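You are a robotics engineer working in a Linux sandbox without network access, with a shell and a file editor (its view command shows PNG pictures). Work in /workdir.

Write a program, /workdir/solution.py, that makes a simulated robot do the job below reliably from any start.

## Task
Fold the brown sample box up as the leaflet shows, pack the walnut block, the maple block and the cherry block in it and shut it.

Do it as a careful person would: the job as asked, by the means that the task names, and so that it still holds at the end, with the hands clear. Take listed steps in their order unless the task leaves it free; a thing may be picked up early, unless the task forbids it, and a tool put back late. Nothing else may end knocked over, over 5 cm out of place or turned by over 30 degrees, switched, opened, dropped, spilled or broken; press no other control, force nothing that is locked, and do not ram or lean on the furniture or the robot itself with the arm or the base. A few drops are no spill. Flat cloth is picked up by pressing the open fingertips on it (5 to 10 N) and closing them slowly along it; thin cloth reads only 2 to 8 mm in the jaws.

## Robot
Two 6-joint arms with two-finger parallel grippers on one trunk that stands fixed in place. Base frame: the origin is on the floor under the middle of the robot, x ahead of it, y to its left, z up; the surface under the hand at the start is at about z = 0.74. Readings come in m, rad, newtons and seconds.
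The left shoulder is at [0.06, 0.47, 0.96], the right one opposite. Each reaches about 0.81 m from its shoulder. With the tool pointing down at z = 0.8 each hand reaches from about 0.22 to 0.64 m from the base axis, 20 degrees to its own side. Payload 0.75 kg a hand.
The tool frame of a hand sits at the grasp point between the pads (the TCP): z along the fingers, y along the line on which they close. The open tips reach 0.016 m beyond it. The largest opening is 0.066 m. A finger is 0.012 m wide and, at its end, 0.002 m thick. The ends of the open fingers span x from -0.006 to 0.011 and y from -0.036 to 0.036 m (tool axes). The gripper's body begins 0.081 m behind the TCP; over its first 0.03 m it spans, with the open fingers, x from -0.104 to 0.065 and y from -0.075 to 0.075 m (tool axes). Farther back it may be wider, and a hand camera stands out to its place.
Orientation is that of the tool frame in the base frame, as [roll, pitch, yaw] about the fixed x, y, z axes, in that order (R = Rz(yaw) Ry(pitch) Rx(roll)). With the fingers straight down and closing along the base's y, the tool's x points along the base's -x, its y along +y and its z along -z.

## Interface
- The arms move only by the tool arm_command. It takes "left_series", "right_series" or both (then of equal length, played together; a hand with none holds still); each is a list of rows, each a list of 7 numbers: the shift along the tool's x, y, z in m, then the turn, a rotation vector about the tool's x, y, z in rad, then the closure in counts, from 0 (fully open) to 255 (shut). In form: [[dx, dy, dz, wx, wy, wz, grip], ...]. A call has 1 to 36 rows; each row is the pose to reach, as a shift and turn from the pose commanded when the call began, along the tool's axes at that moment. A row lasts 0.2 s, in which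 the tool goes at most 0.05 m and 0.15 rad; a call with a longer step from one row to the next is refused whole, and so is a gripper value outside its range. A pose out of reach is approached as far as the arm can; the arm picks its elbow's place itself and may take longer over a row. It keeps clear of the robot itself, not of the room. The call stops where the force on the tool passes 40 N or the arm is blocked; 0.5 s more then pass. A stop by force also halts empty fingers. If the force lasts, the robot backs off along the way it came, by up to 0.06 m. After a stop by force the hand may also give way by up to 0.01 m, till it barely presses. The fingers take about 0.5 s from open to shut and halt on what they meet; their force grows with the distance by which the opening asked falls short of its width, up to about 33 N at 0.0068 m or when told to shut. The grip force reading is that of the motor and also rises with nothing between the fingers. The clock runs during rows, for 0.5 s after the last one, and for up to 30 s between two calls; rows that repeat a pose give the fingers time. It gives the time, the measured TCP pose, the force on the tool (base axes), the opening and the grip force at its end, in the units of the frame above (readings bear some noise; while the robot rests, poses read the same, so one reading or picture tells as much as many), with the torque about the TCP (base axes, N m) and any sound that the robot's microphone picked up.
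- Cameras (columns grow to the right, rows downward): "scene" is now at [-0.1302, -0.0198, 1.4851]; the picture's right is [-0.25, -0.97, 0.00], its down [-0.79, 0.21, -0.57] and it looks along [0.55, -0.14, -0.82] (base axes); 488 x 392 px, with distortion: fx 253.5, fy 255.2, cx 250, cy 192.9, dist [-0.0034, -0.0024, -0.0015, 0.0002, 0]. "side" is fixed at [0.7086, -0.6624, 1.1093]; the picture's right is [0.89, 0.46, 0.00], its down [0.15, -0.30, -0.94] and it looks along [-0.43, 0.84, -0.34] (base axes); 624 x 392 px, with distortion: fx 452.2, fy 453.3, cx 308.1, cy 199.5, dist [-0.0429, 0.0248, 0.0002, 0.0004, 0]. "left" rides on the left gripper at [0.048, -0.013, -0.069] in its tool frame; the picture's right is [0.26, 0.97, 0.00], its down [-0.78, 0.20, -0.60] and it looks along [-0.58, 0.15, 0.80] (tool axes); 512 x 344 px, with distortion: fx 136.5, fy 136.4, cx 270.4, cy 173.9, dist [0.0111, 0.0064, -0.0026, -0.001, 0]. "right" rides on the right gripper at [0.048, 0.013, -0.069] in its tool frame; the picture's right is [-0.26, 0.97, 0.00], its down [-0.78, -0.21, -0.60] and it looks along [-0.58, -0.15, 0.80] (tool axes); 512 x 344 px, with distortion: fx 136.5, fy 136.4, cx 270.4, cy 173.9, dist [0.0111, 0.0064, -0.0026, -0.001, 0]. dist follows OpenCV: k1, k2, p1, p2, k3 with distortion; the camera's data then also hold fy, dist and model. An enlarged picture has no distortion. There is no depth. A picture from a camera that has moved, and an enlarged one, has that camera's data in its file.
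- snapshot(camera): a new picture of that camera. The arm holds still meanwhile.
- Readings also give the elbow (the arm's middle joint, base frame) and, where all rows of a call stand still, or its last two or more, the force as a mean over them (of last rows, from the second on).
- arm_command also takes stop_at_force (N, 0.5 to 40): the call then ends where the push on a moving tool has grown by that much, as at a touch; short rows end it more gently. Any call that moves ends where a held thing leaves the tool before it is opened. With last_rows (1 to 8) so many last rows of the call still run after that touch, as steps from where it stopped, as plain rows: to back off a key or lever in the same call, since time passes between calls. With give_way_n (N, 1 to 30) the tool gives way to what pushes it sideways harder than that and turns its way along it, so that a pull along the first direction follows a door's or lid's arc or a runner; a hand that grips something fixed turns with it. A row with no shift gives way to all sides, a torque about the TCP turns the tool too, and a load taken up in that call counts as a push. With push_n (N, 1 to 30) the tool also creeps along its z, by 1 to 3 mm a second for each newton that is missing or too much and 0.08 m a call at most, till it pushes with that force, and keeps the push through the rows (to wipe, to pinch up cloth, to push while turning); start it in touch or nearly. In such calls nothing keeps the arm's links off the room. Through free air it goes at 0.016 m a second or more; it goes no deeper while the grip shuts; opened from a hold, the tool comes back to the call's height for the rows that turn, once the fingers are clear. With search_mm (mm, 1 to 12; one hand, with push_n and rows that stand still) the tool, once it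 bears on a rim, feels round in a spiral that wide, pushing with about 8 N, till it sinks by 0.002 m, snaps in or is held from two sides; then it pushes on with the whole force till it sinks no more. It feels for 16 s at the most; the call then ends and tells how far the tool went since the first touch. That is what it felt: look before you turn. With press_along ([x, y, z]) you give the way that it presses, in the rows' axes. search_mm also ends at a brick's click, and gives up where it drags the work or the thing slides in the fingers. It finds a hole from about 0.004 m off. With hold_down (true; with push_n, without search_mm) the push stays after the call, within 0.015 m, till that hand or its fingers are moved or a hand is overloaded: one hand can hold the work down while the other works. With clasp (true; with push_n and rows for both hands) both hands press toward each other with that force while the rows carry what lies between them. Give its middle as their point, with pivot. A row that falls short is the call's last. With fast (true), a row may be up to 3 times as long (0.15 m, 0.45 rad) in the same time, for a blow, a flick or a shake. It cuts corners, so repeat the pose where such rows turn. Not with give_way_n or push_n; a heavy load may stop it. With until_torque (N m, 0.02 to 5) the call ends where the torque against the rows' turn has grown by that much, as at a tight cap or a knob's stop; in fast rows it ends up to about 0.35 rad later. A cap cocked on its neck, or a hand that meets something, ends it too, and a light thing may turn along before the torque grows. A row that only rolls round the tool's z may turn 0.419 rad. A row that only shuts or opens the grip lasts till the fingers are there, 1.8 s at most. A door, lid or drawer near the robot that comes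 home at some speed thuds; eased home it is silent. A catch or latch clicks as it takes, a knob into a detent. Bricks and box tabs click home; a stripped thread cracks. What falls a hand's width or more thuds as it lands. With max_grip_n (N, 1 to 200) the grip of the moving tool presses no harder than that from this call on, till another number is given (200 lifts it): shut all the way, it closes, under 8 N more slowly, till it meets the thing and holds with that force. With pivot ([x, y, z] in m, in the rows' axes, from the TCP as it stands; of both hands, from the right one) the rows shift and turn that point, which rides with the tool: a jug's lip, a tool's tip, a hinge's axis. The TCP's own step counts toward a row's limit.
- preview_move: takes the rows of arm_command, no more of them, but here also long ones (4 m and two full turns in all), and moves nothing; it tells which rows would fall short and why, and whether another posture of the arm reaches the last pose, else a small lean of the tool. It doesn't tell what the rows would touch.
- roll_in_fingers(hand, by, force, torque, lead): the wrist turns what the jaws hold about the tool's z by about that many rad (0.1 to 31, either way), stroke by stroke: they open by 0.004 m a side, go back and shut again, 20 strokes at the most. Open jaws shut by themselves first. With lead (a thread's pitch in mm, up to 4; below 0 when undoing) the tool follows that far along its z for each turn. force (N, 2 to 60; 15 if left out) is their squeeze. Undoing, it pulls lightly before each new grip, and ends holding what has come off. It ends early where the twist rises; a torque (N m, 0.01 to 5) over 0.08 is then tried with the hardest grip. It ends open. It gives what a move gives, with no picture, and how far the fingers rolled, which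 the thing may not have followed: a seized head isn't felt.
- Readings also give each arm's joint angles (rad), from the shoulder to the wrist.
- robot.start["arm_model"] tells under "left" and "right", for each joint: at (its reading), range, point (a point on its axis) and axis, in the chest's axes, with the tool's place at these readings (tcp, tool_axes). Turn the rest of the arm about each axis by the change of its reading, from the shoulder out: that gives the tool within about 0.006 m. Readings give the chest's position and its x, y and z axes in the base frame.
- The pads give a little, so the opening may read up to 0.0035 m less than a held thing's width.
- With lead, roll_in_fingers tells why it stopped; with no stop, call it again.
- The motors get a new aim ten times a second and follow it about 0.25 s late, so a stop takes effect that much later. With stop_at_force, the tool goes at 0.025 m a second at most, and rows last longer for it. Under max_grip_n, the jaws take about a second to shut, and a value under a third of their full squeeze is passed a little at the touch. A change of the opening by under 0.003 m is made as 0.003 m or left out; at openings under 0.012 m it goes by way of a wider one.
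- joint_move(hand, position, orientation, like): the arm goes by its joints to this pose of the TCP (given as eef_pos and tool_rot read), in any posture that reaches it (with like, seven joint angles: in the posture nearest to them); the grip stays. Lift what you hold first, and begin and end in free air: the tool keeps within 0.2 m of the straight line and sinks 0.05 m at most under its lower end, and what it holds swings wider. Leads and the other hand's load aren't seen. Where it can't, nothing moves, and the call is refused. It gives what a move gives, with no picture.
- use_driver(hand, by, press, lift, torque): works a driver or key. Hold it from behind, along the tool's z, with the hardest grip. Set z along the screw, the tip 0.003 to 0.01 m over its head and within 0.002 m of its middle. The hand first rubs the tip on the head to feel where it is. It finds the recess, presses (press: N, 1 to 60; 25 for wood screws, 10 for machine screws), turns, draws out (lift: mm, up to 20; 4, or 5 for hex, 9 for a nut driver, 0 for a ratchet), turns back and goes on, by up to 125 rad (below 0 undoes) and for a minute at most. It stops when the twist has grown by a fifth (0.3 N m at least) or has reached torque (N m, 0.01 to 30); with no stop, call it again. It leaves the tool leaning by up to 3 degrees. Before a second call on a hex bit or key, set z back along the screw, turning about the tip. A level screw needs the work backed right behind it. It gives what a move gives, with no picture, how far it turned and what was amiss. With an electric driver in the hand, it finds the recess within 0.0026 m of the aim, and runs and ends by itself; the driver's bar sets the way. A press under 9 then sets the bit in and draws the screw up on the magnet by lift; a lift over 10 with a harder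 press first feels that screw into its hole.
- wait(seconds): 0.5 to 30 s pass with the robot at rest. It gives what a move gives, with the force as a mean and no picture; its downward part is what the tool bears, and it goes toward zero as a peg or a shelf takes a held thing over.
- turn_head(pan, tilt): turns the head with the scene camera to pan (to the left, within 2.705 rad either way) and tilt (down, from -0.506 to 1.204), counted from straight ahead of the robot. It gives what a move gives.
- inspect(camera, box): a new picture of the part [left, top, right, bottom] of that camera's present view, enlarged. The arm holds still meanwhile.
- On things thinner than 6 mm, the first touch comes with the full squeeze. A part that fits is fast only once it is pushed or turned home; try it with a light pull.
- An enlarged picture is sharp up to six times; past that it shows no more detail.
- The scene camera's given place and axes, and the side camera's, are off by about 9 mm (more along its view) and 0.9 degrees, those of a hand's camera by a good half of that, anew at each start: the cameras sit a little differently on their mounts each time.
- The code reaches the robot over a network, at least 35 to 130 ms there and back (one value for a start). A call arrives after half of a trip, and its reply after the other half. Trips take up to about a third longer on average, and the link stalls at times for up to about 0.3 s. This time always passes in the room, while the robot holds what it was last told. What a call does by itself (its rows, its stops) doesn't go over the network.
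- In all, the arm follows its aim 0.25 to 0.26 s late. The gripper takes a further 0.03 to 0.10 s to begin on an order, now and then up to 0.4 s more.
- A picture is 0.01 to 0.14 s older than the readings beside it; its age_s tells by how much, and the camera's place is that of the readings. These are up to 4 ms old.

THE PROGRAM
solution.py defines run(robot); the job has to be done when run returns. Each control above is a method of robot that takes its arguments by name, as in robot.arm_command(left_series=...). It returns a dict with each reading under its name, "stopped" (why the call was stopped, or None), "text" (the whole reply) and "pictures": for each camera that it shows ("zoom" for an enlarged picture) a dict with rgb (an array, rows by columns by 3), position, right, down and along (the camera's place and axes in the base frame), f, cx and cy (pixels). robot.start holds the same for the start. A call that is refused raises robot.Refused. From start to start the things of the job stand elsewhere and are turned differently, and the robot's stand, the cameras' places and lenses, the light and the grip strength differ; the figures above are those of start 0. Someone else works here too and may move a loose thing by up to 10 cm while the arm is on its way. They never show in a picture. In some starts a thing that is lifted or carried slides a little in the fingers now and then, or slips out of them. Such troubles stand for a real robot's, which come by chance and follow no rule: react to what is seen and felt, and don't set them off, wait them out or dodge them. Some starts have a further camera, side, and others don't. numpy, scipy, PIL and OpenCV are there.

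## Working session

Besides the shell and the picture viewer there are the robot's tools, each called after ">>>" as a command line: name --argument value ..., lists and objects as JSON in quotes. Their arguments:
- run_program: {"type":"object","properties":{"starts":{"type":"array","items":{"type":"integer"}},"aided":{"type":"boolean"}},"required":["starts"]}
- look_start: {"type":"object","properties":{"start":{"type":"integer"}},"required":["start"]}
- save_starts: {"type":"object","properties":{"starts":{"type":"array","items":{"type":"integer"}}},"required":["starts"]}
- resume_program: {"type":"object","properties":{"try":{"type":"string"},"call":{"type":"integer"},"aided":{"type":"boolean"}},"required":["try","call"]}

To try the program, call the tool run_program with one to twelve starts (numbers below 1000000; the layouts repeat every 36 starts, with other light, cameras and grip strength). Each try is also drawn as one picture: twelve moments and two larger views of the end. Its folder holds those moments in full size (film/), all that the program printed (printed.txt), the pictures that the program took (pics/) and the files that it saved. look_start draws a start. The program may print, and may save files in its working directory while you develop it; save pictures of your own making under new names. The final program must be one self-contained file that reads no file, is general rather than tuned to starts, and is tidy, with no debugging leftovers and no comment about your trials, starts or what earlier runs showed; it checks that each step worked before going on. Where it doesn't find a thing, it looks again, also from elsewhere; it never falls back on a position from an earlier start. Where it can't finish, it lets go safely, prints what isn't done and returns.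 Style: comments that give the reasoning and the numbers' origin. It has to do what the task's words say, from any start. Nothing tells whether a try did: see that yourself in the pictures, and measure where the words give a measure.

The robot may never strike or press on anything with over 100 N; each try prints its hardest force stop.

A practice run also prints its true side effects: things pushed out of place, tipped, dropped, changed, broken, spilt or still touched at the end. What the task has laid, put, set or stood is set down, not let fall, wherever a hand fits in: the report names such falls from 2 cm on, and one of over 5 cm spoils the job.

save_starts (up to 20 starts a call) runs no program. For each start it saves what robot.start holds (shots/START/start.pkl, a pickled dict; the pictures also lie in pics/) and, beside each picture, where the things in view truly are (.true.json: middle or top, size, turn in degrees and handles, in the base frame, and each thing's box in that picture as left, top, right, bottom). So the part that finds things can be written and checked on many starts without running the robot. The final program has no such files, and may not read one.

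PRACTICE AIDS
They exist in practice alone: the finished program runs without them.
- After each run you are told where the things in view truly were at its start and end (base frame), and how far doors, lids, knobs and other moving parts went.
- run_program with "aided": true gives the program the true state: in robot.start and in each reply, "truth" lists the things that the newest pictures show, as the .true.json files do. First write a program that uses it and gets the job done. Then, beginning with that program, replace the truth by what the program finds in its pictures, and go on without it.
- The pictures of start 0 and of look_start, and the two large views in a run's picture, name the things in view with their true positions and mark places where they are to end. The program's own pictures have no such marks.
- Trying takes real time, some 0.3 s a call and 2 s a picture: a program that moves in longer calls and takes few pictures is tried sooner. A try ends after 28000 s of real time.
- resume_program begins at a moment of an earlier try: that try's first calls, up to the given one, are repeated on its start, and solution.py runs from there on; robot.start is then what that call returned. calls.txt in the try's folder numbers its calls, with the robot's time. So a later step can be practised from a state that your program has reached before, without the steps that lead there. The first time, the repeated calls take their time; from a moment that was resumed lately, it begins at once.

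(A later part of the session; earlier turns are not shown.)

>>> run_program --starts '[29,30,33,65]' --aided true

```text
start 29: the program ran to its end; ended at 1256 s after 584 calls; force stops 0; side effects: none; picture: runs/068_start29/film.png
truly, at the start (base frame, m): brown sample box middle [0.273, -0.015, 0.741], turned -28.0 degrees; walnut block middle [0.546, 0.227, 0.749], turned 72.0 degrees; brown sample box inside top [0.273, -0.014, 0.743], turned -28.0 degrees; maple block middle [0.514, 0.024, 0.749], turned 77.0 degrees; cherry block middle [0.495, -0.169, 0.749], turned 160.0 degrees; brown sample box right front ear middle [0.314, -0.158, 0.741], turned to -0.0 degrees (shut 90.0, open 0.0); brown sample box right side middle [0.364, -0.064, 0.741], turned to 0.0 degrees (shut 90.0, open 0.0); brown sample box back wall middle [0.322, 0.077, 0.741], turned to -0.0 degrees (shut 90.0, open 0.0); brown sample box lid middle [0.368, 0.164, 0.741], turned to 0.0 degrees (shut 90.0, open 0.0); brown sample box front wall middle [0.223, -0.107, 0.741], turned to -0.0 degrees (shut 90.0, open 0.0); brown sample box right back ear middle [0.413, 0.027, 0.741], turned to 0.0 degrees (shut 90.0, open 0.0); brown sample box wall top middle [0.211, -0.13, 0.741], turned to -0.0 degrees (shut 90.0, open 0.0); brown sample box left back ear middle [0.23, 0.125, 0.741], turned to 0.0 degrees (shut 90.0, open 0.0); brown sample box inner wall middle [0.199, -0.153, 0.741], turned to 0.0 degrees (shut 90.0, open 0.0); brown sample box left lid wing middle [0.287, 0.211, 0.741], turned to 0.0 degrees (shut 90.0, open 0.0); brown sample box right lid wing middle [0.453, 0.122, 0.741], turned to 0.0 degrees (shut 90.0, open 0.0)
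truly, at the end (base frame, m): brown sample box middle [0.395, -0.038, 0.741], turned 0.0 degrees; walnut block middle [0.394, 0.018, 0.752], turned 179.0 degrees; brown sample box inside top [0.395, -0.036, 0.743], turned 0.0 degrees; maple block middle [0.396, -0.023, 0.752], turned -179.0 degrees; cherry block middle [0.397, -0.069, 0.752], turned 180.0 degrees; brown sample box wall top middle [0.394, -0.116, 0.787], turned to 88.1 degrees (shut 90.0, open 0.0); brown sample box front wall middle [0.394, -0.12, 0.764], turned to 89.4 degrees (shut 90.0, open 0.0); brown sample box inner wall middle [0.394, -0.113, 0.765], turned to 91.0 degrees (shut 90.0, open 0.0); brown sample box lid flap middle [0.394, -0.108, 0.763], turned to 85.3 degrees (shut 90.0, open 0.0); brown sample box right front ear middle [0.447, -0.116, 0.763], turned to 89.6 degrees (shut 90.0, open 0.0); brown sample box lid middle [0.395, -0.031, 0.784], turned to 94.4 degrees (shut 90.0, open 0.0); brown sample box left side middle [0.314, -0.038, 0.764], turned to 91.7 degrees (shut 90.0, open 0.0); brown sample box left lid wing middle [0.321, -0.033, 0.767], turned to 101.9 degrees (shut 90.0, open 0.0); brown sample box left back ear middle [0.339, 0.04, 0.763], turned to 91.5 degrees (shut 90.0, open 0.0); brown sample box back wall middle [0.395, 0.045, 0.764], turned to 87.5 degrees (shut 90.0, open 0.0)
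truly, parts that move: brown sample box right front ear turns from 90 (shut) to 0 (open) degrees: -0 at the start, -25.9 to 162.5 on the way, 89.6 at the end; brown sample box right side turns from 90 (shut) to 0 (open) degrees: 0 at the start, 0 to 145.3 on the way, 91.6 at the end; brown sample box back wall turns from 90 (shut) to 0 (open) degrees: -0 at the start, -1.6 to 90.6 on the way, 87.5 at the end; brown sample box lid turns from 90 (shut) to 0 (open) degrees: 0 at the start, -0.6 to 94.4 on the way, 94.4 at the end; brown sample box front wall turns from 90 (shut) to 0 (open) degrees: -0 at the start, -0 to 90.6 on the way, 89.4 at the end; brown sample box right back ear turns from 90 (shut) to 0 (open) degrees: 0 at the start, -25.9 to 159.4 on the way, 90.3 at the end; brown sample box wall top turns from 90 (shut) to 0 (open) degrees: -0 at the start, -0 to 97.8 on the way, 88.1 at the end; brown sample box left back ear turns from 90 (shut) to 0 (open) degrees: 0 at the start, -42.8 to 162.8 on the way, 91.5 at the end
real s 1356 calls 584

start 30: the program ran to its end; ended at 1347 s after 638 calls; force stops 0; side effects: none; picture: runs/068_start30/film.png
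truly, at the start (base frame, m): brown sample box middle [0.429, 0.099, 0.741], turned -9.0 degrees; walnut block middle [0.635, 0.285, 0.749], turned -146.0 degrees; brown sample box inside top [0.429, 0.1, 0.743], turned -9.0 degrees; maple block middle [0.631, 0.074, 0.749], turned -165.0 degrees; cherry block middle [0.534, -0.14, 0.749], turned 149.0 degrees; brown sample box inner wall middle [0.405, -0.055, 0.741], turned to 0.0 degrees (shut 90.0, open 0.0); brown sample box wall top middle [0.409, -0.03, 0.741], turned to -0.0 degrees (shut 90.0, open 0.0); brown sample box front wall middle [0.413, -0.004, 0.741], turned to -0.0 degrees (shut 90.0, open 0.0); brown sample box right front ear middle [0.516, -0.022, 0.741], turned to -0.0 degrees (shut 90.0, open 0.0); brown sample box left front ear middle [0.31, 0.009, 0.741], turned to -0.0 degrees (shut 90.0, open 0.0); brown sample box left back ear middle [0.341, 0.217, 0.741], turned to 0.0 degrees (shut 90.0, open 0.0); brown sample box back wall middle [0.444, 0.202, 0.741], turned to -0.0 degrees (shut 90.0, open 0.0); brown sample box left lid wing middle [0.366, 0.317, 0.741], turned to 0.0 degrees (shut 90.0, open 0.0); brown sample box right side middle [0.532, 0.083, 0.741], turned to 0.0 degrees (shut 90.0, open 0.0); brown sample box left side middle [0.326, 0.114, 0.741], turned to 0.0 degrees (shut 90.0, open 0.0); brown sample box lid middle [0.459, 0.3, 0.741], turned to 0.0 degrees (shut 90.0, open 0.0)
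truly, at the end (base frame, m): brown sample box middle [0.394, -0.044, 0.741], turned 0.0 degrees; walnut block middle [0.396, 0.012, 0.752], turned 0.0 degrees; brown sample box inside top [0.394, -0.043, 0.743], turned 0.0 degrees; maple block middle [0.397, -0.029, 0.752], turned 179.0 degrees; cherry block middle [0.394, -0.078, 0.752], turned 180.0 degrees; brown sample box wall top middle [0.393, -0.123, 0.787], turned to 84.5 degrees (shut 90.0, open 0.0); brown sample box left front ear middle [0.341, -0.122, 0.763], turned to 89.6 degrees (shut 90.0, open 0.0); brown sample box front wall middle [0.393, -0.126, 0.764], turned to 89.4 degrees (shut 90.0, open 0.0); brown sample box inner wall middle [0.393, -0.119, 0.765], turned to 94.6 degrees (shut 90.0, open 0.0); brown sample box lid flap middle [0.393, -0.115, 0.766], turned to 86.1 degrees (shut 90.0, open 0.0); brown sample box right front ear middle [0.446, -0.123, 0.764], turned to 89.6 degrees (shut 90.0, open 0.0); brown sample box lid middle [0.394, -0.037, 0.785], turned to 93.6 degrees (shut 90.0, open 0.0); brown sample box left side middle [0.313, -0.044, 0.764], turned to 91.7 degrees (shut 90.0, open 0.0); brown sample box left lid wing middle [0.319, -0.04, 0.768], turned to 98.5 degrees (shut 90.0, open 0.0); brown sample box left back ear middle [0.339, 0.034, 0.763], turned to 90.2 degrees (shut 90.0, open 0.0); brown sample box back wall middle [0.394, 0.038, 0.764], turned to 87.4 degrees (shut 90.0, open 0.0)
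truly, parts that move: brown sample box inner wall turns from 90 (shut) to 0 (open) degrees: 0 at the start, 0 to 108.2 on the way, 94.6 at the end; brown sample box wall top turns from 90 (shut) to 0 (open) degrees: -0 at the start, -0 to 98.1 on the way, 84.5 at the end; brown sample box front wall turns from 90 (shut) to 0 (open) degrees: -0 at the start, -0 to 90.7 on the way, 89.4 at the end; brown sample box right front ear turns from 90 (shut) to 0 (open) degrees: -0 at the start, -27.9 to 164.4 on the way, 89.6 at the end; brown sample box left front ear turns from 90 (shut) to 0 (open) degrees: -0 at the start, -50 to 165.2 on the way, 89.6 at the end; brown sample box left back ear turns from 90 (shut) to 0 (open) degrees: 0 at the start, -50 to 159.1 on the way, 90.2 at the end; brown sample box back wall turns from 90 (shut) to 0 (open) degrees: -0 at the start, -1.6 to 90.6 on the way, 87.4 at the end; brown sample box left lid wing turns from 90 (shut) to 0 (open) degrees: 0 at the start, 0 to 167.1 on the way, 98.5 at the end
real s 1428 calls 638

start 33: the program ran to its end; ended at 1251 s after 582 calls; force stops 0; side effects: none; picture: runs/068_start33/film.png
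truly, at the start (base frame, m): brown sample box middle [0.337, 0.135, 0.741], turned -14.0 degrees; walnut block middle [0.552, 0.176, 0.749], turned 88.0 degrees; brown sample box inside top [0.337, 0.136, 0.743], turned -14.0 degrees; maple block middle [0.541, 0.074, 0.749], turned 21.0 degrees; cherry block middle [0.515, -0.069, 0.749], turned -105.0 degrees; brown sample box right lid wing middle [0.478, 0.313, 0.741], turned to 0.0 degrees (shut 90.0, open 0.0); brown sample box lid middle [0.385, 0.332, 0.741], turned to 0.0 degrees (shut 90.0, open 0.0); brown sample box lid flap middle [0.408, 0.424, 0.741], turned to 0.0 degrees (shut 90.0, open 0.0); brown sample box back wall middle [0.362, 0.236, 0.741], turned to -0.0 degrees (shut 90.0, open 0.0); brown sample box right back ear middle [0.462, 0.211, 0.741], turned to 0.0 degrees (shut 90.0, open 0.0); brown sample box left lid wing middle [0.295, 0.358, 0.741], turned to 0.0 degrees (shut 90.0, open 0.0); brown sample box left back ear middle [0.261, 0.26, 0.741], turned to 0.0 degrees (shut 90.0, open 0.0); brown sample box inner wall middle [0.3, -0.016, 0.741], turned to 0.0 degrees (shut 90.0, open 0.0); brown sample box wall top middle [0.306, 0.008, 0.741], turned to -0.0 degrees (shut 90.0, open 0.0); brown sample box front wall middle [0.312, 0.034, 0.741], turned to -0.0 degrees (shut 90.0, open 0.0); brown sample box right side middle [0.438, 0.11, 0.741], turned to 0.0 degrees (shut 90.0, open 0.0)
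truly, at the end (base frame, m): brown sample box middle [0.383, -0.054, 0.741], turned -2.0 degrees; walnut block middle [0.385, 0.002, 0.752], turned 178.0 degrees; brown sample box inside top [0.383, -0.052, 0.743], turned -2.0 degrees; maple block middle [0.386, -0.039, 0.752], turned 178.0 degrees; cherry block middle [0.383, -0.086, 0.752], turned -2.0 degrees; brown sample box wall top middle [0.381, -0.132, 0.787], turned to 87.2 degrees (shut 90.0, open 0.0); brown sample box left front ear middle [0.328, -0.131, 0.763], turned to 89.6 degrees (shut 90.0, open 0.0); brown sample box front wall middle [0.38, -0.135, 0.764], turned to 89.4 degrees (shut 90.0, open 0.0); brown sample box inner wall middle [0.381, -0.128, 0.765], turned to 91.9 degrees (shut 90.0, open 0.0); brown sample box lid flap middle [0.381, -0.124, 0.764], turned to 85.3 degrees (shut 90.0, open 0.0); brown sample box right front ear middle [0.433, -0.133, 0.764], turned to 89.6 degrees (shut 90.0, open 0.0); brown sample box lid middle [0.383, -0.047, 0.784], turned to 94.3 degrees (shut 90.0, open 0.0); brown sample box left side middle [0.302, -0.051, 0.764], turned to 91.7 degrees (shut 90.0, open 0.0); brown sample box left lid wing middle [0.307, -0.047, 0.767], turned to 95.8 degrees (shut 90.0, open 0.0); brown sample box left back ear middle [0.329, 0.025, 0.763], turned to 91.7 degrees (shut 90.0, open 0.0); brown sample box back wall middle [0.385, 0.029, 0.764], turned to 87.5 degrees (shut 90.0, open 0.0)
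truly, parts that move: brown sample box right lid wing turns from 90 (shut) to 0 (open) degrees: 0 at the start, 0 to 172 on the way, 101.6 at the end; brown sample box lid turns from 90 (shut) to 0 (open) degrees: 0 at the start, -0.6 to 94.3 on the way, 94.3 at the end; brown sample box lid flap turns from 90 (shut) to 0 (open) degrees: 0 at the start, 0 to 129.1 on the way, 85.3 at the end; brown sample box back wall turns from 90 (shut) to 0 (open) degrees: -0 at the start, -1.5 to 90.6 on the way, 87.5 at the end; brown sample box right back ear turns from 90 (shut) to 0 (open) degrees: 0 at the start, -27.9 to 160.1 on the way, 90.7 at the end; brown sample box left lid wing turns from 90 (shut) to 0 (open) degrees: 0 at the start, 0 to 162.7 on the way, 95.8 at the end; brown sample box left back ear turns from 90 (shut) to 0 (open) degrees: 0 at the start, -65.1 to 163.5 on the way, 91.7 at the end; brown sample box inner wall turns from 90 (shut) to 0 (open) degrees: 0 at the start, 0 to 110 on the way, 91.9 at the end
real s 1338 calls 582

start 65: the program ran to its end; ended at 1373 s after 646 calls; force stops 0; side effects: none; picture: runs/068_start65/film.png
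truly, at the start (base frame, m): brown sample box middle [0.273, -0.015, 0.741], turned -28.0 degrees; walnut block middle [0.546, 0.227, 0.749], turned 72.0 degrees; brown sample box inside top [0.273, -0.014, 0.743], turned -28.0 degrees; maple block middle [0.514, 0.024, 0.749], turned 77.0 degrees; cherry block middle [0.495, -0.169, 0.749], turned 160.0 degrees; brown sample box right front ear middle [0.314, -0.159, 0.741], turned to -0.0 degrees (shut 90.0, open 0.0); brown sample box right side middle [0.364, -0.064, 0.741], turned to 0.0 degrees (shut 90.0, open 0.0); brown sample box front wall middle [0.223, -0.107, 0.741], turned to -0.0 degrees (shut 90.0, open 0.0); brown sample box wall top middle [0.211, -0.13, 0.741], turned to -0.0 degrees (shut 90.0, open 0.0); brown sample box inner wall middle [0.199, -0.153, 0.741], turned to 0.0 degrees (shut 90.0, open 0.0); brown sample box right back ear middle [0.413, 0.027, 0.741], turned to 0.0 degrees (shut 90.0, open 0.0); brown sample box left back ear middle [0.23, 0.125, 0.741], turned to 0.0 degrees (shut 90.0, open 0.0); brown sample box back wall middle [0.322, 0.077, 0.741], turned to -0.0 degrees (shut 90.0, open 0.0); brown sample box left side middle [0.181, 0.034, 0.741], turned to 0.0 degrees (shut 90.0, open 0.0); brown sample box left lid wing middle [0.287, 0.211, 0.741], turned to 0.0 degrees (shut 90.0, open 0.0); brown sample box lid middle [0.368, 0.164, 0.741], turned to 0.0 degrees (shut 90.0, open 0.0)
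truly, at the end (base frame, m): brown sample box middle [0.391, -0.042, 0.741], turned 0.0 degrees; walnut block middle [0.39, 0.015, 0.752], turned 179.0 degrees; brown sample box inside top [0.391, -0.04, 0.743], turned 0.0 degrees; maple block middle [0.394, -0.024, 0.752], turned -3.0 degrees; cherry block middle [0.391, -0.073, 0.752], turned 180.0 degrees; brown sample box wall top middle [0.39, -0.12, 0.787], turned to 86.6 degrees (shut 90.0, open 0.0); brown sample box front wall middle [0.39, -0.123, 0.764], turned to 89.4 degrees (shut 90.0, open 0.0); brown sample box inner wall middle [0.39, -0.116, 0.765], turned to 92.5 degrees (shut 90.0, open 0.0); brown sample box lid flap middle [0.39, -0.112, 0.766], turned to 86.0 degrees (shut 90.0, open 0.0); brown sample box right front ear middle [0.443, -0.12, 0.763], turned to 89.6 degrees (shut 90.0, open 0.0); brown sample box lid middle [0.391, -0.035, 0.785], turned to 93.7 degrees (shut 90.0, open 0.0); brown sample box left side middle [0.31, -0.041, 0.764], turned to 91.7 degrees (shut 90.0, open 0.0); brown sample box left lid wing middle [0.317, -0.036, 0.768], turned to 100.2 degrees (shut 90.0, open 0.0); brown sample box left back ear middle [0.336, 0.037, 0.763], turned to 90.2 degrees (shut 90.0, open 0.0)
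truly, parts that move: brown sample box right front ear turns from 90 (shut) to 0 (open) degrees: -0 at the start, -25.2 to 162.2 on the way, 89.6 at the end; brown sample box right side turns from 90 (shut) to 0 (open) degrees: 0 at the start, 0 to 145 on the way, 91.2 at the end; brown sample box front wall turns from 90 (shut) to 0 (open) degrees: -0 at the start, -0 to 90.7 on the way, 89.4 at the end; brown sample box wall top turns from 90 (shut) to 0 (open) degrees: -0 at the start, -0.1 to 97.5 on the way, 86.6 at the end; brown sample box inner wall turns from 90 (shut) to 0 (open) degrees: 0 at the start, 0 to 108.4 on the way, 92.5 at the end; brown sample box right back ear turns from 90 (shut) to 0 (open) degrees: 0 at the start, -25.2 to 161.9 on the way, 91.1 at the end; brown sample box left back ear turns from 90 (shut) to 0 (open) degrees: 0 at the start, -55.6 to 159 on the way, 90.2 at the end; brown sample box back wall turns from 90 (shut) to 0 (open) degrees: -0 at the start, -2.6 to 90.6 on the way, 87.4 at the end
real s 1437 calls 646
```

```bash
cd /workdir && for s in 29 65; do echo "#### $s"; sed -n '/== far_side/,/== ears/p' runs/068_start$s/out.txt | cut -c1-130; done; for s in 29 30 33 65; do echo "#### $s"; grep -E "setback|Traceback|NOT FOUND|!" runs/068_start$s/out.txt | cut -c1-150 | head -20; grep MARK runs/068_start$s/out.txt | awk '{printf "%s:%d ",$2,$3-p; p=$3} END {print ""}'; done; sed -n '/== clear_table/,/== far_side/p' runs/068_start30/out.txt | cut -c1-170
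```

```text
#### 29
== far_side
    look 124 settle  moved 84 err 0.4 -0.5 -0.2  cpu 0.4
    look 131 settle  moved 18 err 0.9 -0.5 -0.3  cpu 0.2
    look 138 settle  moved 4 err 1.2 0.1 0.4  cpu 0.1
    look 153 until  moved 1 err 1.7 -0.3 0.4 fs=9/10 ffe=-0/0 fbe=-0/1 cpu 1.2
      down 156 9 -> 9
    look 172 until  moved 5 err 1.3 -0.2 0.2 fs=90/87 ffe=-11/-12 fbe=-11/-12 cpu 2.1
      down 175 90 -> 90
MARK far_side 175 t 310
== near_side
    look 188 until  moved 2 err 1.3 -0.3 -0.1 ns=12/11 nfe=-2/1 nbe=-4/1 cpu 1.3
    look 204 until  moved 7 err 1.4 0.1 -0.0 ns=89/90 nfe=-23/-22 nbe=-22/-22 cpu 2.3
MARK near_side 204 t 403
== ears
#### 65
== far_side
    look 186 settle  moved 83 err 0.5 -0.1 0.1  cpu 0.3
    look 193 settle  moved 17 err 1.1 -0.0 0.1  cpu 0.2
    look 200 settle  moved 2 err 0.8 -0.3 0.5  cpu 0.1
    look 215 until  moved 3 err 1.2 -0.2 -0.2 fs=10/10 ffe=-2/0 fbe=-1/1 cpu 1.2
      down 218 10 -> 10
    look 234 until  moved 6 err 1.1 -0.4 0.3 fs=89/87 ffe=-10/-11 fbe=-10/-11 cpu 2.1
      down 237 89 -> 89
MARK far_side 237 t 406
== near_side
    look 250 until  moved 8 err 0.8 -0.3 0.2 ns=12/11 nfe=-3/1 nbe=-4/1 cpu 2.8
    look 259 settle  moved 1 err 1.4 -0.3 0.5  cpu 0.1
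    look 275 until  moved 3 err 1.4 -0.0 -0.2 ns=91/92 nfe=-31/-30 nbe=-31/-30 cpu 1.2
MARK near_side 275 t 518
== ears
#### 29
  ! 316 front_roll ['heard: click, click']
begin:42 clear_table:73 far_side:60 near_side:29 ears:69 front_up:28 front_roll:21 back_wall:24 lay_lid_back:10 wings:89 flap:37 lid_up:24 pack:59 shut:19 end:0 
#### 30
setback: the cherry block is not in the fingers
  ! 371 front_roll ['heard: click, click']
begin:42 clear_table:125 far_side:53 near_side:38 ears:69 front_up:28 front_roll:21 back_wall:24 lay_lid_back:10 wings:89 flap:37 lid_up:24 pack:59 shut:19 end:0 
#### 33
setback: the maple block is not in the fingers
  ! 340 front_roll ['heard: click, click']
begin:42 clear_table:103 far_side:53 near_side:29 ears:69 front_up:28 front_roll:21 back_wall:24 lay_lid_back:10 wings:73 flap:28 lid_up:24 pack:59 shut:19 end:0 
#### 65
setback: the maple block is not in the fingers
setback: the maple block sits askew in the fingers
  ! 388 front_roll ['heard: click, click']
begin:42 clear_table:135 far_side:60 near_side:38 ears:69 front_up:28 front_roll:21 back_wall:24 lay_lid_back:10 wings:89 flap:28 lid_up:24 pack:59 shut:19 end:0 
== clear_table
    blocks 47 w 0.631 0.280 33 e(1 2 0 -1) m 0.627 0.071 16 e(1 0 0 0) c 0.530 -0.142 -31 e(3 1 0 -0)
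      hover 49 c r e(2 0 0 -1) 
setback: the cherry block is not in the fingers
    blocks 60 w 0.631 0.280 33 e(1 2 0 -2) m 0.627 0.071 16 e(1 0 0 0) c 0.455 -0.142 -29 e(1 -0 0 -0)
      hover 62 c r e(1 0 0 -1) 
    blocks 77 w 0.631 0.280 33 e(1 2 0 -1) m 0.627 0.071 16 e(1 1 0 0) c 0.400 -0.340 -0 e(3 -2 0 -0)
      hover 79 w l e(-3 5 0 -1) 
    blocks 94 w 0.378 0.000 0 e(2 -1 0 0) m 0.627 0.071 16 e(1 0 0 0) c 0.399 -0.340 0 e(3 -2 0 -0)
      hover 96 w r e(-1 -1 0 -0) 
    blocks 111 w 0.399 -0.419 0 e(3 -1 0 -0) m 0.627 0.071 16 e(1 1 0 0) c 0.399 -0.340 0 e(4 -2 0 -0)
      hover 113 m l e(-0 2 0 1) 
    blocks 122 w 0.400 -0.419 0 e(3 -2 0 -0) m 0.610 0.106 17 e(-0 1 0 0) c 0.400 -0.340 0 e(2 -2 0 -0)
      hover 124 m l e(1 2 0 0) 
    blocks 133 w 0.399 -0.419 0 e(4 -2 0 -0) m 0.634 0.178 18 e(1 2 0 0) c 0.399 -0.340 0 e(3 -2 0 -0)
      hover 135 m l e(-0 3 0 0) 
    blocks 150 w 0.400 -0.419 0 e(3 -2 0 -0) m 0.379 0.002 0 e(-0 -1 0 -0) c 0.399 -0.340 0 e(4 -2 0 -0)
      hover 152 m r e(-0 -0 0 -0) 
      held 155 m off 5 e(4 -1 -4 -1) tilt 0
    blocks 167 w 0.399 -0.419 0 e(4 -2 0 -0) m 0.530 -0.340 1 e(2 -0 0 -1) c 0.400 -0.340 0 e(3 -2 0 -0)
MARK clear_table 167 t 217
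== far_side
```

```bash
cd /workdir && cat src/a_core.py src/b_box.py src/c_vision.py src/d_job.py > solution.py && cp solution.py dev/final_069.py && cp -r src dev/src_069 && python3 dev/unused.py solution.py; awk 'length>120' solution.py; wc -l solution.py; grep -nE "open\(|pickle|truth|print\(" solution.py
```

```text
unused def run
long lines []
2061 solution.py
546:def footprint(place):
581:        return self.over(other.footprint(), 0.005)
586:    def footprint(self):
1097:            print("setback:", setback)
1312:        return np.vstack([np.empty((0, 2))] + [block.footprint() for other, block in self.blocks.items()
1364:        return np.vstack([footprint(blend(self.box.place, on_table(WORK_X, BLANK_Y, 0), s))
1373:                ground = np.vstack([spot.footprint(), outline(spot.place, (0.02, 0.032))])
1374:                if gap(area, spot.footprint()) > 0.036 and gap(others, ground) > 0.024:
1381:        card, others, parking = footprint(self.box.place), self.other_blocks(name), self.parking(name)
1385:            area = spot.footprint()
1406:        ground = block.footprint() + way[:2]
1502:                    if block.place[1, 3] > -0.27 or gap(area, block.footprint()) < 0.02]
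2058:                print(f"Stopped: {trouble}. Not done: {', '.join(words for words, _ in steps)}.")
2060:            print("setback:", trouble)
2061:    print("The box is folded, packed and shut.")
```

>>> run_program --starts '[34,35,101,102,105,108,109,112,116,119,130,131]'

```text
start 34: the program ran to its end; ended at 1253 s after 586 calls; force stops 0; side effects: none; picture: runs/069_start34/film.png
truly, at the start (base frame, m): brown sample box middle [0.288, -0.021, 0.741], turned -1.0 degrees; walnut block middle [0.514, 0.188, 0.749], turned -99.0 degrees; brown sample box inside top [0.288, -0.02, 0.743], turned -1.0 degrees; maple block middle [0.53, -0.124, 0.749], turned 16.0 degrees; cherry block middle [0.427, -0.304, 0.749], turned -105.0 degrees; brown sample box right lid wing middle [0.386, 0.183, 0.741], turned to 0.0 degrees (shut 90.0, open 0.0); brown sample box right back ear middle [0.394, 0.081, 0.741], turned to 0.0 degrees (shut 90.0, open 0.0); brown sample box lid middle [0.292, 0.182, 0.741], turned to 0.0 degrees (shut 90.0, open 0.0); brown sample box back wall middle [0.29, 0.083, 0.741], turned to -0.0 degrees (shut 90.0, open 0.0); brown sample box lid flap middle [0.293, 0.276, 0.741], turned to 0.0 degrees (shut 90.0, open 0.0); brown sample box right side middle [0.392, -0.023, 0.741], turned to 0.0 degrees (shut 90.0, open 0.0); brown sample box left lid wing middle [0.198, 0.187, 0.741], turned to 0.0 degrees (shut 90.0, open 0.0); brown sample box left back ear middle [0.186, 0.084, 0.741], turned to 0.0 degrees (shut 90.0, open 0.0); brown sample box right front ear middle [0.39, -0.13, 0.741], turned to -0.0 degrees (shut 90.0, open 0.0); brown sample box inner wall middle [0.286, -0.177, 0.741], turned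 to 0.0 degrees (shut 90.0, open 0.0); brown sample box left side middle [0.184, -0.019, 0.741], turned to 0.0 degrees (shut 90.0, open 0.0)
truly, at the end (base frame, m): brown sample box middle [0.388, -0.05, 0.741], turned 1.0 degrees; walnut block middle [0.387, 0.006, 0.752], turned 2.0 degrees; brown sample box inside top [0.388, -0.048, 0.743], turned 1.0 degrees; maple block middle [0.392, -0.034, 0.752], turned 2.0 degrees; cherry block middle [0.389, -0.083, 0.752], turned -179.0 degrees; brown sample box wall top middle [0.389, -0.128, 0.787], turned to 86.6 degrees (shut 90.0, open 0.0); brown sample box left front ear middle [0.337, -0.129, 0.763], turned to 89.6 degrees (shut 90.0, open 0.0); brown sample box front wall middle [0.389, -0.131, 0.764], turned to 89.4 degrees (shut 90.0, open 0.0); brown sample box inner wall middle [0.389, -0.124, 0.765], turned to 92.4 degrees (shut 90.0, open 0.0); brown sample box lid flap middle [0.389, -0.12, 0.766], turned to 86.2 degrees (shut 90.0, open 0.0); brown sample box right front ear middle [0.442, -0.127, 0.764], turned to 89.6 degrees (shut 90.0, open 0.0); brown sample box left side middle [0.307, -0.051, 0.764], turned to 91.7 degrees (shut 90.0, open 0.0); brown sample box lid middle [0.388, -0.043, 0.785], turned to 93.5 degrees (shut 90.0, open 0.0); brown sample box left lid wing middle [0.313, -0.046, 0.768], turned to 94.4 degrees (shut 90.0, open 0.0); brown sample box back wall middle [0.387, 0.033, 0.764], turned to 87.5 degrees (shut 90.0, open 0.0); brown sample box left back ear middle [0.332, 0.027, 0.763], turned to 91.7 degrees (shut 90.0, open 0.0)
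truly, parts that move: brown sample box right lid wing turns from 90 (shut) to 0 (open) degrees: 0 at the start, 0 to 172 on the way, 101.5 at the end; brown sample box right back ear turns from 90 (shut) to 0 (open) degrees: 0 at the start, -27.1 to 165.3 on the way, 91.5 at the end; brown sample box lid turns from 90 (shut) to 0 (open) degrees: 0 at the start, -2.6 to 93.5 on the way, 93.5 at the end; brown sample box back wall turns from 90 (shut) to 0 (open) degrees: -0 at the start, -1.5 to 90.6 on the way, 87.5 at the end; brown sample box lid flap turns from 90 (shut) to 0 (open) degrees: 0 at the start, 0 to 129.2 on the way, 86.2 at the end; brown sample box right side turns from 90 (shut) to 0 (open) degrees: 0 at the start, 0 to 145.7 on the way, 90.3 at the end; brown sample box left lid wing turns from 90 (shut) to 0 (open) degrees: 0 at the start, 0 to 160.6 on the way, 94.4 at the end; brown sample box left back ear turns from 90 (shut) to 0 (open) degrees: 0 at the start, -70.3 to 161.8 on the way, 91.7 at the end
setback: stopped in row 9 (left hand): the held thing left the tool; the commanded pose is now the measured one
setback: stopped in row 6 (right hand): the held thing left the tool; the commanded pose is now the measured one
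The box is folded, packed and shut.

start 35: the program ran to its end; ended at 1375 s after 644 calls; force stops 0; side effects: none; picture: runs/069_start35/film.png
truly, at the start (base frame, m): brown sample box middle [0.323, 0.053, 0.741], turned 9.0 degrees; walnut block middle [0.522, 0.241, 0.749], turned -54.0 degrees; brown sample box inside top [0.323, 0.055, 0.743], turned 9.0 degrees; maple block middle [0.536, 0.029, 0.749], turned 38.0 degrees; cherry block middle [0.483, -0.161, 0.749], turned 164.0 degrees; brown sample box wall top middle [0.343, -0.076, 0.741], turned to -0.0 degrees (shut 90.0, open 0.0); brown sample box front wall middle [0.339, -0.05, 0.741], turned to -0.0 degrees (shut 90.0, open 0.0); brown sample box inner wall middle [0.347, -0.101, 0.741], turned to 0.0 degrees (shut 90.0, open 0.0); brown sample box right lid wing middle [0.384, 0.271, 0.741], turned to 0.0 degrees (shut 90.0, open 0.0); brown sample box right front ear middle [0.442, -0.036, 0.741], turned to -0.0 degrees (shut 90.0, open 0.0); brown sample box right back ear middle [0.409, 0.171, 0.741], turned to 0.0 degrees (shut 90.0, open 0.0); brown sample box left front ear middle [0.237, -0.069, 0.741], turned to -0.0 degrees (shut 90.0, open 0.0); brown sample box back wall middle [0.307, 0.156, 0.741], turned to -0.0 degrees (shut 90.0, open 0.0); brown sample box lid middle [0.291, 0.254, 0.741], turned to 0.0 degrees (shut 90.0, open 0.0); brown sample box right side middle [0.426, 0.069, 0.741], turned to 0.0 degrees (shut 90.0, open 0.0); brown sample box left side middle [0.22, 0.037, 0.741], turned to 0.0 degrees (shut 90.0, open 0.0)
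truly, at the end (base frame, m): brown sample box middle [0.39, -0.046, 0.741], turned -1.0 degrees; walnut block middle [0.39, 0.011, 0.752], turned -3.0 degrees; brown sample box inside top [0.39, -0.044, 0.743], turned -1.0 degrees; maple block middle [0.391, -0.033, 0.752], turned 178.0 degrees; cherry block middle [0.389, -0.08, 0.752], turned 178.0 degrees; brown sample box wall top middle [0.388, -0.124, 0.787], turned to 79.6 degrees (shut 90.0, open 0.0); brown sample box left front ear middle [0.336, -0.123, 0.763], turned to 89.6 degrees (shut 90.0, open 0.0); brown sample box front wall middle [0.388, -0.128, 0.764], turned to 89.5 degrees (shut 90.0, open 0.0); brown sample box inner wall middle [0.388, -0.12, 0.766], turned to 99.3 degrees (shut 90.0, open 0.0); brown sample box lid flap middle [0.388, -0.116, 0.765], turned to 85.9 degrees (shut 90.0, open 0.0); brown sample box right front ear middle [0.441, -0.125, 0.764], turned to 89.6 degrees (shut 90.0, open 0.0); brown sample box lid middle [0.39, -0.039, 0.785], turned to 93.8 degrees (shut 90.0, open 0.0); brown sample box left side middle [0.309, -0.044, 0.764], turned to 91.7 degrees (shut 90.0, open 0.0); brown sample box left lid wing middle [0.316, -0.04, 0.768], turned to 101.1 degrees (shut 90.0, open 0.0); brown sample box left back ear middle [0.336, 0.034, 0.763], turned to 90.0 degrees (shut 90.0, open 0.0); brown sample box back wall middle [0.392, 0.037, 0.764], turned to 87.4 degrees (shut 90.0, open 0.0)
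truly, parts that move: brown sample box wall top turns from 90 (shut) to 0 (open) degrees: -0 at the start, -0 to 97.8 on the way, 79.6 at the end; brown sample box front wall turns from 90 (shut) to 0 (open) degrees: -0 at the start, -0 to 90.6 on the way, 89.5 at the end; brown sample box inner wall turns from 90 (shut) to 0 (open) degrees: 0 at the start, 0 to 110.2 on the way, 99.3 at the end; brown sample box right lid wing turns from 90 (shut) to 0 (open) degrees: 0 at the start, 0 to 172 on the way, 101.6 at the end; brown sample box right front ear turns from 90 (shut) to 0 (open) degrees: -0 at the start, -20.7 to 164.4 on the way, 89.6 at the end; brown sample box right back ear turns from 90 (shut) to 0 (open) degrees: 0 at the start, -20.7 to 158.4 on the way, 89.7 at the end; brown sample box left front ear turns from 90 (shut) to 0 (open) degrees: -0 at the start, -66 to 162.4 on the way, 89.6 at the end; brown sample box back wall turns from 90 (shut) to 0 (open) degrees: -0 at the start, -1.6 to 90.5 on the way, 87.4 at the end
setback: the maple block sits askew in the fingers
The box is folded, packed and shut.

start 101: the program ran to its end; ended at 1290 s after 583 calls; force stops 0; side effects: none; picture: runs/069_start101/film.png
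truly, at the start (base frame, m): brown sample box middle [0.273, -0.015, 0.741], turned -28.0 degrees; walnut block middle [0.546, 0.227, 0.749], turned 72.0 degrees; brown sample box inside top [0.273, -0.014, 0.743], turned -28.0 degrees; maple block middle [0.514, 0.024, 0.749], turned 77.0 degrees; cherry block middle [0.495, -0.169, 0.749], turned 160.0 degrees; brown sample box right side middle [0.364, -0.064, 0.741], turned to 0.0 degrees (shut 90.0, open 0.0); brown sample box right front ear middle [0.314, -0.159, 0.741], turned to -0.0 degrees (shut 90.0, open 0.0); brown sample box front wall middle [0.223, -0.107, 0.741], turned to -0.0 degrees (shut 90.0, open 0.0); brown sample box wall top middle [0.211, -0.13, 0.741], turned to -0.0 degrees (shut 90.0, open 0.0); brown sample box right back ear middle [0.413, 0.027, 0.741], turned to 0.0 degrees (shut 90.0, open 0.0); brown sample box inner wall middle [0.199, -0.153, 0.741], turned to 0.0 degrees (shut 90.0, open 0.0); brown sample box lid middle [0.368, 0.164, 0.741], turned to 0.0 degrees (shut 90.0, open 0.0); brown sample box back wall middle [0.322, 0.077, 0.741], turned to -0.0 degrees (shut 90.0, open 0.0); brown sample box left lid wing middle [0.287, 0.211, 0.741], turned to 0.0 degrees (shut 90.0, open 0.0); brown sample box left back ear middle [0.23, 0.125, 0.741], turned to 0.0 degrees (shut 90.0, open 0.0); brown sample box right lid wing middle [0.453, 0.122, 0.741], turned to 0.0 degrees (shut 90.0, open 0.0)
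truly, at the end (base frame, m): brown sample box middle [0.389, -0.037, 0.741], turned 0.0 degrees; walnut block middle [0.389, 0.021, 0.752], turned 179.0 degrees; brown sample box inside top [0.389, -0.035, 0.743], turned 0.0 degrees; maple block middle [0.392, -0.024, 0.752], turned -180.0 degrees; cherry block middle [0.391, -0.07, 0.752], turned 180.0 degrees; brown sample box wall top middle [0.389, -0.115, 0.787], turned to 85.5 degrees (shut 90.0, open 0.0); brown sample box front wall middle [0.389, -0.118, 0.764], turned to 89.4 degrees (shut 90.0, open 0.0); brown sample box inner wall middle [0.389, -0.111, 0.765], turned to 93.6 degrees (shut 90.0, open 0.0); brown sample box lid flap middle [0.389, -0.107, 0.766], turned to 86.2 degrees (shut 90.0, open 0.0); brown sample box right front ear middle [0.442, -0.115, 0.763], turned to 89.6 degrees (shut 90.0, open 0.0); brown sample box lid middle [0.389, -0.03, 0.785], turned to 93.5 degrees (shut 90.0, open 0.0); brown sample box left side middle [0.308, -0.036, 0.764], turned to 91.5 degrees (shut 90.0, open 0.0); brown sample box left lid wing middle [0.314, -0.032, 0.768], turned to 95.7 degrees (shut 90.0, open 0.0); brown sample box left back ear middle [0.334, 0.042, 0.763], turned to 89.9 degrees (shut 90.0, open 0.0); brown sample box back wall middle [0.39, 0.046, 0.764], turned to 87.3 degrees (shut 90.0, open 0.0)
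truly, parts that move: brown sample box right side turns from 90 (shut) to 0 (open) degrees: 0 at the start, 0 to 145.2 on the way, 91.6 at the end; brown sample box right front ear turns from 90 (shut) to 0 (open) degrees: -0 at the start, -25.7 to 159.5 on the way, 89.6 at the end; brown sample box front wall turns from 90 (shut) to 0 (open) degrees: -0 at the start, -0 to 90.6 on the way, 89.4 at the end; brown sample box wall top turns from 90 (shut) to 0 (open) degrees: -0 at the start, -0 to 97.2 on the way, 85.5 at the end; brown sample box right back ear turns from 90 (shut) to 0 (open) degrees: 0 at the start, -25.7 to 160.1 on the way, 90 at the end; brown sample box inner wall turns from 90 (shut) to 0 (open) degrees: 0 at the start, 0 to 108.3 on the way, 93.6 at the end; brown sample box lid turns from 90 (shut) to 0 (open) degrees: 0 at the start, -0.6 to 93.5 on the way, 93.5 at the end; brown sample box back wall turns from 90 (shut) to 0 (open) degrees: -0 at the start, -1.6 to 90.6 on the way, 87.3 at the end
The box is folded, packed and shut.

start 102: the program ran to its end; ended at 1345 s after 616 calls; force stops 0; side effects: none; picture: runs/069_start102/film.png
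truly, at the start (base frame, m): brown sample box middle [0.429, 0.099, 0.741], turned -9.0 degrees; walnut block middle [0.635, 0.285, 0.749], turned -146.0 degrees; brown sample box inside top [0.429, 0.1, 0.743], turned -9.0 degrees; maple block middle [0.631, 0.074, 0.749], turned -165.0 degrees; cherry block middle [0.534, -0.14, 0.749], turned 149.0 degrees; brown sample box inner wall middle [0.405, -0.055, 0.741], turned to 0.0 degrees (shut 90.0, open 0.0); brown sample box wall top middle [0.409, -0.03, 0.741], turned to -0.0 degrees (shut 90.0, open 0.0); brown sample box left front ear middle [0.31, 0.009, 0.741], turned to -0.0 degrees (shut 90.0, open 0.0); brown sample box front wall middle [0.413, -0.004, 0.741], turned to -0.0 degrees (shut 90.0, open 0.0); brown sample box right front ear middle [0.516, -0.022, 0.741], turned to -0.0 degrees (shut 90.0, open 0.0); brown sample box left back ear middle [0.341, 0.217, 0.741], turned to 0.0 degrees (shut 90.0, open 0.0); brown sample box left lid wing middle [0.366, 0.317, 0.741], turned to 0.0 degrees (shut 90.0, open 0.0); brown sample box left side middle [0.326, 0.114, 0.741], turned to 0.0 degrees (shut 90.0, open 0.0); brown sample box back wall middle [0.444, 0.202, 0.741], turned to -0.0 degrees (shut 90.0, open 0.0); brown sample box lid middle [0.459, 0.3, 0.741], turned to 0.0 degrees (shut 90.0, open 0.0); brown sample box right side middle [0.532, 0.083, 0.741], turned to 0.0 degrees (shut 90.0, open 0.0)
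truly, at the end (base frame, m): brown sample box middle [0.394, -0.042, 0.741], turned -1.0 degrees; walnut block middle [0.394, 0.015, 0.752], turned -1.0 degrees; brown sample box inside top [0.394, -0.04, 0.743], turned -1.0 degrees; maple block middle [0.394, -0.026, 0.752], turned 178.0 degrees; cherry block middle [0.392, -0.075, 0.752], turned 179.0 degrees; brown sample box wall top middle [0.393, -0.12, 0.787], turned to 85.8 degrees (shut 90.0, open 0.0); brown sample box left front ear middle [0.34, -0.119, 0.763], turned to 89.6 degrees (shut 90.0, open 0.0); brown sample box front wall middle [0.393, -0.124, 0.764], turned to 89.4 degrees (shut 90.0, open 0.0); brown sample box inner wall middle [0.393, -0.116, 0.765], turned to 93.3 degrees (shut 90.0, open 0.0); brown sample box lid flap middle [0.393, -0.112, 0.764], turned to 85.4 degrees (shut 90.0, open 0.0); brown sample box right front ear middle [0.445, -0.121, 0.763], turned to 89.6 degrees (shut 90.0, open 0.0); brown sample box lid middle [0.394, -0.035, 0.784], turned to 94.3 degrees (shut 90.0, open 0.0); brown sample box left side middle [0.313, -0.041, 0.764], turned to 91.7 degrees (shut 90.0, open 0.0); brown sample box left lid wing middle [0.32, -0.036, 0.767], turned to 99.3 degrees (shut 90.0, open 0.0); brown sample box left back ear middle [0.339, 0.037, 0.763], turned to 91.1 degrees (shut 90.0, open 0.0); brown sample box back wall middle [0.395, 0.041, 0.764], turned to 87.4 degrees (shut 90.0, open 0.0)
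truly, parts that move: brown sample box inner wall turns from 90 (shut) to 0 (open) degrees: 0 at the start, 0 to 109.5 on the way, 93.3 at the end; brown sample box wall top turns from 90 (shut) to 0 (open) degrees: -0 at the start, -0 to 97.9 on the way, 85.8 at the end; brown sample box left front ear turns from 90 (shut) to 0 (open) degrees: -0 at the start, -60.5 to 163.1 on the way, 89.6 at the end; brown sample box front wall turns from 90 (shut) to 0 (open) degrees: -0 at the start, -0 to 90.7 on the way, 89.4 at the end; brown sample box right front ear turns from 90 (shut) to 0 (open) degrees: -0 at the start, -27.9 to 164.3 on the way, 89.6 at the end; brown sample box left back ear turns from 90 (shut) to 0 (open) degrees: 0 at the start, -60.5 to 161 on the way, 91.1 at the end; brown sample box left lid wing turns from 90 (shut) to 0 (open) degrees: 0 at the start, 0 to 167.2 on the way, 99.3 at the end; brown sample box left side turns from 90 (shut) to 0 (open) degrees: 0 at the start, 0 to 155 on the way, 91.7 at the end
The box is folded, packed and shut.

start 105: the program ran to its end; ended at 1338 s after 603 calls; force stops 0; side effects: none; picture: runs/069_start105/film.png
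truly, at the start (base frame, m): brown sample box middle [0.337, 0.135, 0.741], turned -14.0 degrees; walnut block middle [0.552, 0.175, 0.749], turned 88.0 degrees; brown sample box inside top [0.337, 0.136, 0.743], turned -14.0 degrees; maple block middle [0.541, 0.074, 0.749], turned 21.0 degrees; cherry block middle [0.515, -0.07, 0.749], turned -105.0 degrees; brown sample box back wall middle [0.362, 0.236, 0.741], turned to -0.0 degrees (shut 90.0, open 0.0); brown sample box inner wall middle [0.3, -0.016, 0.741], turned to 0.0 degrees (shut 90.0, open 0.0); brown sample box left back ear middle [0.261, 0.26, 0.741], turned to 0.0 degrees (shut 90.0, open 0.0); brown sample box wall top middle [0.306, 0.008, 0.741], turned to -0.0 degrees (shut 90.0, open 0.0); brown sample box lid middle [0.385, 0.332, 0.741], turned to 0.0 degrees (shut 90.0, open 0.0); brown sample box right back ear middle [0.463, 0.211, 0.741], turned to 0.0 degrees (shut 90.0, open 0.0); brown sample box front wall middle [0.312, 0.033, 0.741], turned to -0.0 degrees (shut 90.0, open 0.0); brown sample box left side middle [0.236, 0.16, 0.741], turned to 0.0 degrees (shut 90.0, open 0.0); brown sample box left lid wing middle [0.295, 0.358, 0.741], turned to 0.0 degrees (shut 90.0, open 0.0); brown sample box right side middle [0.438, 0.11, 0.741], turned to 0.0 degrees (shut 90.0, open 0.0); brown sample box right lid wing middle [0.478, 0.312, 0.741], turned to 0.0 degrees (shut 90.0, open 0.0)
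truly, at the end (base frame, m): brown sample box middle [0.383, -0.052, 0.741], turned -2.0 degrees; walnut block middle [0.385, 0.003, 0.752], turned 178.0 degrees; brown sample box inside top [0.383, -0.05, 0.743], turned -2.0 degrees; maple block middle [0.386, -0.039, 0.752], turned 178.0 degrees; cherry block middle [0.38, -0.085, 0.752], turned -2.0 degrees; brown sample box wall top middle [0.381, -0.13, 0.787], turned to 88.0 degrees (shut 90.0, open 0.0); brown sample box left front ear middle [0.328, -0.129, 0.763], turned to 89.6 degrees (shut 90.0, open 0.0); brown sample box front wall middle [0.381, -0.134, 0.764], turned to 89.4 degrees (shut 90.0, open 0.0); brown sample box inner wall middle [0.381, -0.127, 0.765], turned to 91.1 degrees (shut 90.0, open 0.0); brown sample box lid flap middle [0.381, -0.122, 0.763], turned to 85.0 degrees (shut 90.0, open 0.0); brown sample box right front ear middle [0.433, -0.132, 0.763], turned to 89.6 degrees (shut 90.0, open 0.0); brown sample box lid middle [0.383, -0.045, 0.784], turned to 94.6 degrees (shut 90.0, open 0.0); brown sample box left side middle [0.302, -0.05, 0.764], turned to 91.7 degrees (shut 90.0, open 0.0); brown sample box left lid wing middle [0.309, -0.045, 0.766], turned to 99.3 degrees (shut 90.0, open 0.0); brown sample box left back ear middle [0.329, 0.027, 0.763], turned to 92.3 degrees (shut 90.0, open 0.0); brown sample box back wall middle [0.385, 0.031, 0.764], turned to 87.5 degrees (shut 90.0, open 0.0)
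truly, parts that move: brown sample box back wall turns from 90 (shut) to 0 (open) degrees: -0 at the start, -1.9 to 90.6 on the way, 87.5 at the end; brown sample box inner wall turns from 90 (shut) to 0 (open) degrees: 0 at the start, 0 to 109.2 on the way, 91.1 at the end; brown sample box left back ear turns from 90 (shut) to 0 (open) degrees: 0 at the start, -65.8 to 164.5 on the way, 92.3 at the end; brown sample box wall top turns from 90 (shut) to 0 (open) degrees: -0 at the start, -0 to 97.9 on the way, 88 at the end; brown sample box lid turns from 90 (shut) to 0 (open) degrees: 0 at the start, -0.5 to 94.6 on the way, 94.6 at the end; brown sample box right back ear turns from 90 (shut) to 0 (open) degrees: 0 at the start, -27.9 to 161.4 on the way, 91.6 at the end; brown sample box front wall turns from 90 (shut) to 0 (open) degrees: -0 at the start, -0 to 90.7 on the way, 89.4 at the end; brown sample box left side turns from 90 (shut) to 0 (open) degrees: 0 at the start, 0 to 156.7 on the way, 91.7 at the end
The box is folded, packed and shut.

start 108: the program ran to its end; ended at 1206 s after 552 calls; force stops 0; side effects: none; picture: runs/069_start108/film.png
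truly, at the start (base frame, m): brown sample box middle [0.28, 0.019, 0.741], turned -29.0 degrees; walnut block middle [0.555, 0.149, 0.749], turned -113.0 degrees; brown sample box inside top [0.28, 0.02, 0.743], turned -29.0 degrees; maple block middle [0.445, -0.095, 0.749], turned -111.0 degrees; cherry block middle [0.454, -0.217, 0.749], turned -141.0 degrees; brown sample box back wall middle [0.33, 0.11, 0.741], turned to -0.0 degrees (shut 90.0, open 0.0); brown sample box lid middle [0.377, 0.197, 0.741], turned to 0.0 degrees (shut 90.0, open 0.0); brown sample box right back ear middle [0.421, 0.06, 0.741], turned to 0.0 degrees (shut 90.0, open 0.0); brown sample box left back ear middle [0.238, 0.16, 0.741], turned to 0.0 degrees (shut 90.0, open 0.0); brown sample box right lid wing middle [0.461, 0.154, 0.741], turned to 0.0 degrees (shut 90.0, open 0.0); brown sample box left lid wing middle [0.296, 0.245, 0.741], turned to 0.0 degrees (shut 90.0, open 0.0); brown sample box right side middle [0.371, -0.031, 0.741], turned to 0.0 degrees (shut 90.0, open 0.0); brown sample box left side middle [0.188, 0.069, 0.741], turned to 0.0 degrees (shut 90.0, open 0.0); brown sample box right front ear middle [0.319, -0.125, 0.741], turned to -0.0 degrees (shut 90.0, open 0.0); brown sample box lid flap middle [0.423, 0.28, 0.741], turned to 0.0 degrees (shut 90.0, open 0.0); brown sample box front wall middle [0.229, -0.072, 0.741], turned to -0.0 degrees (shut 90.0, open 0.0)
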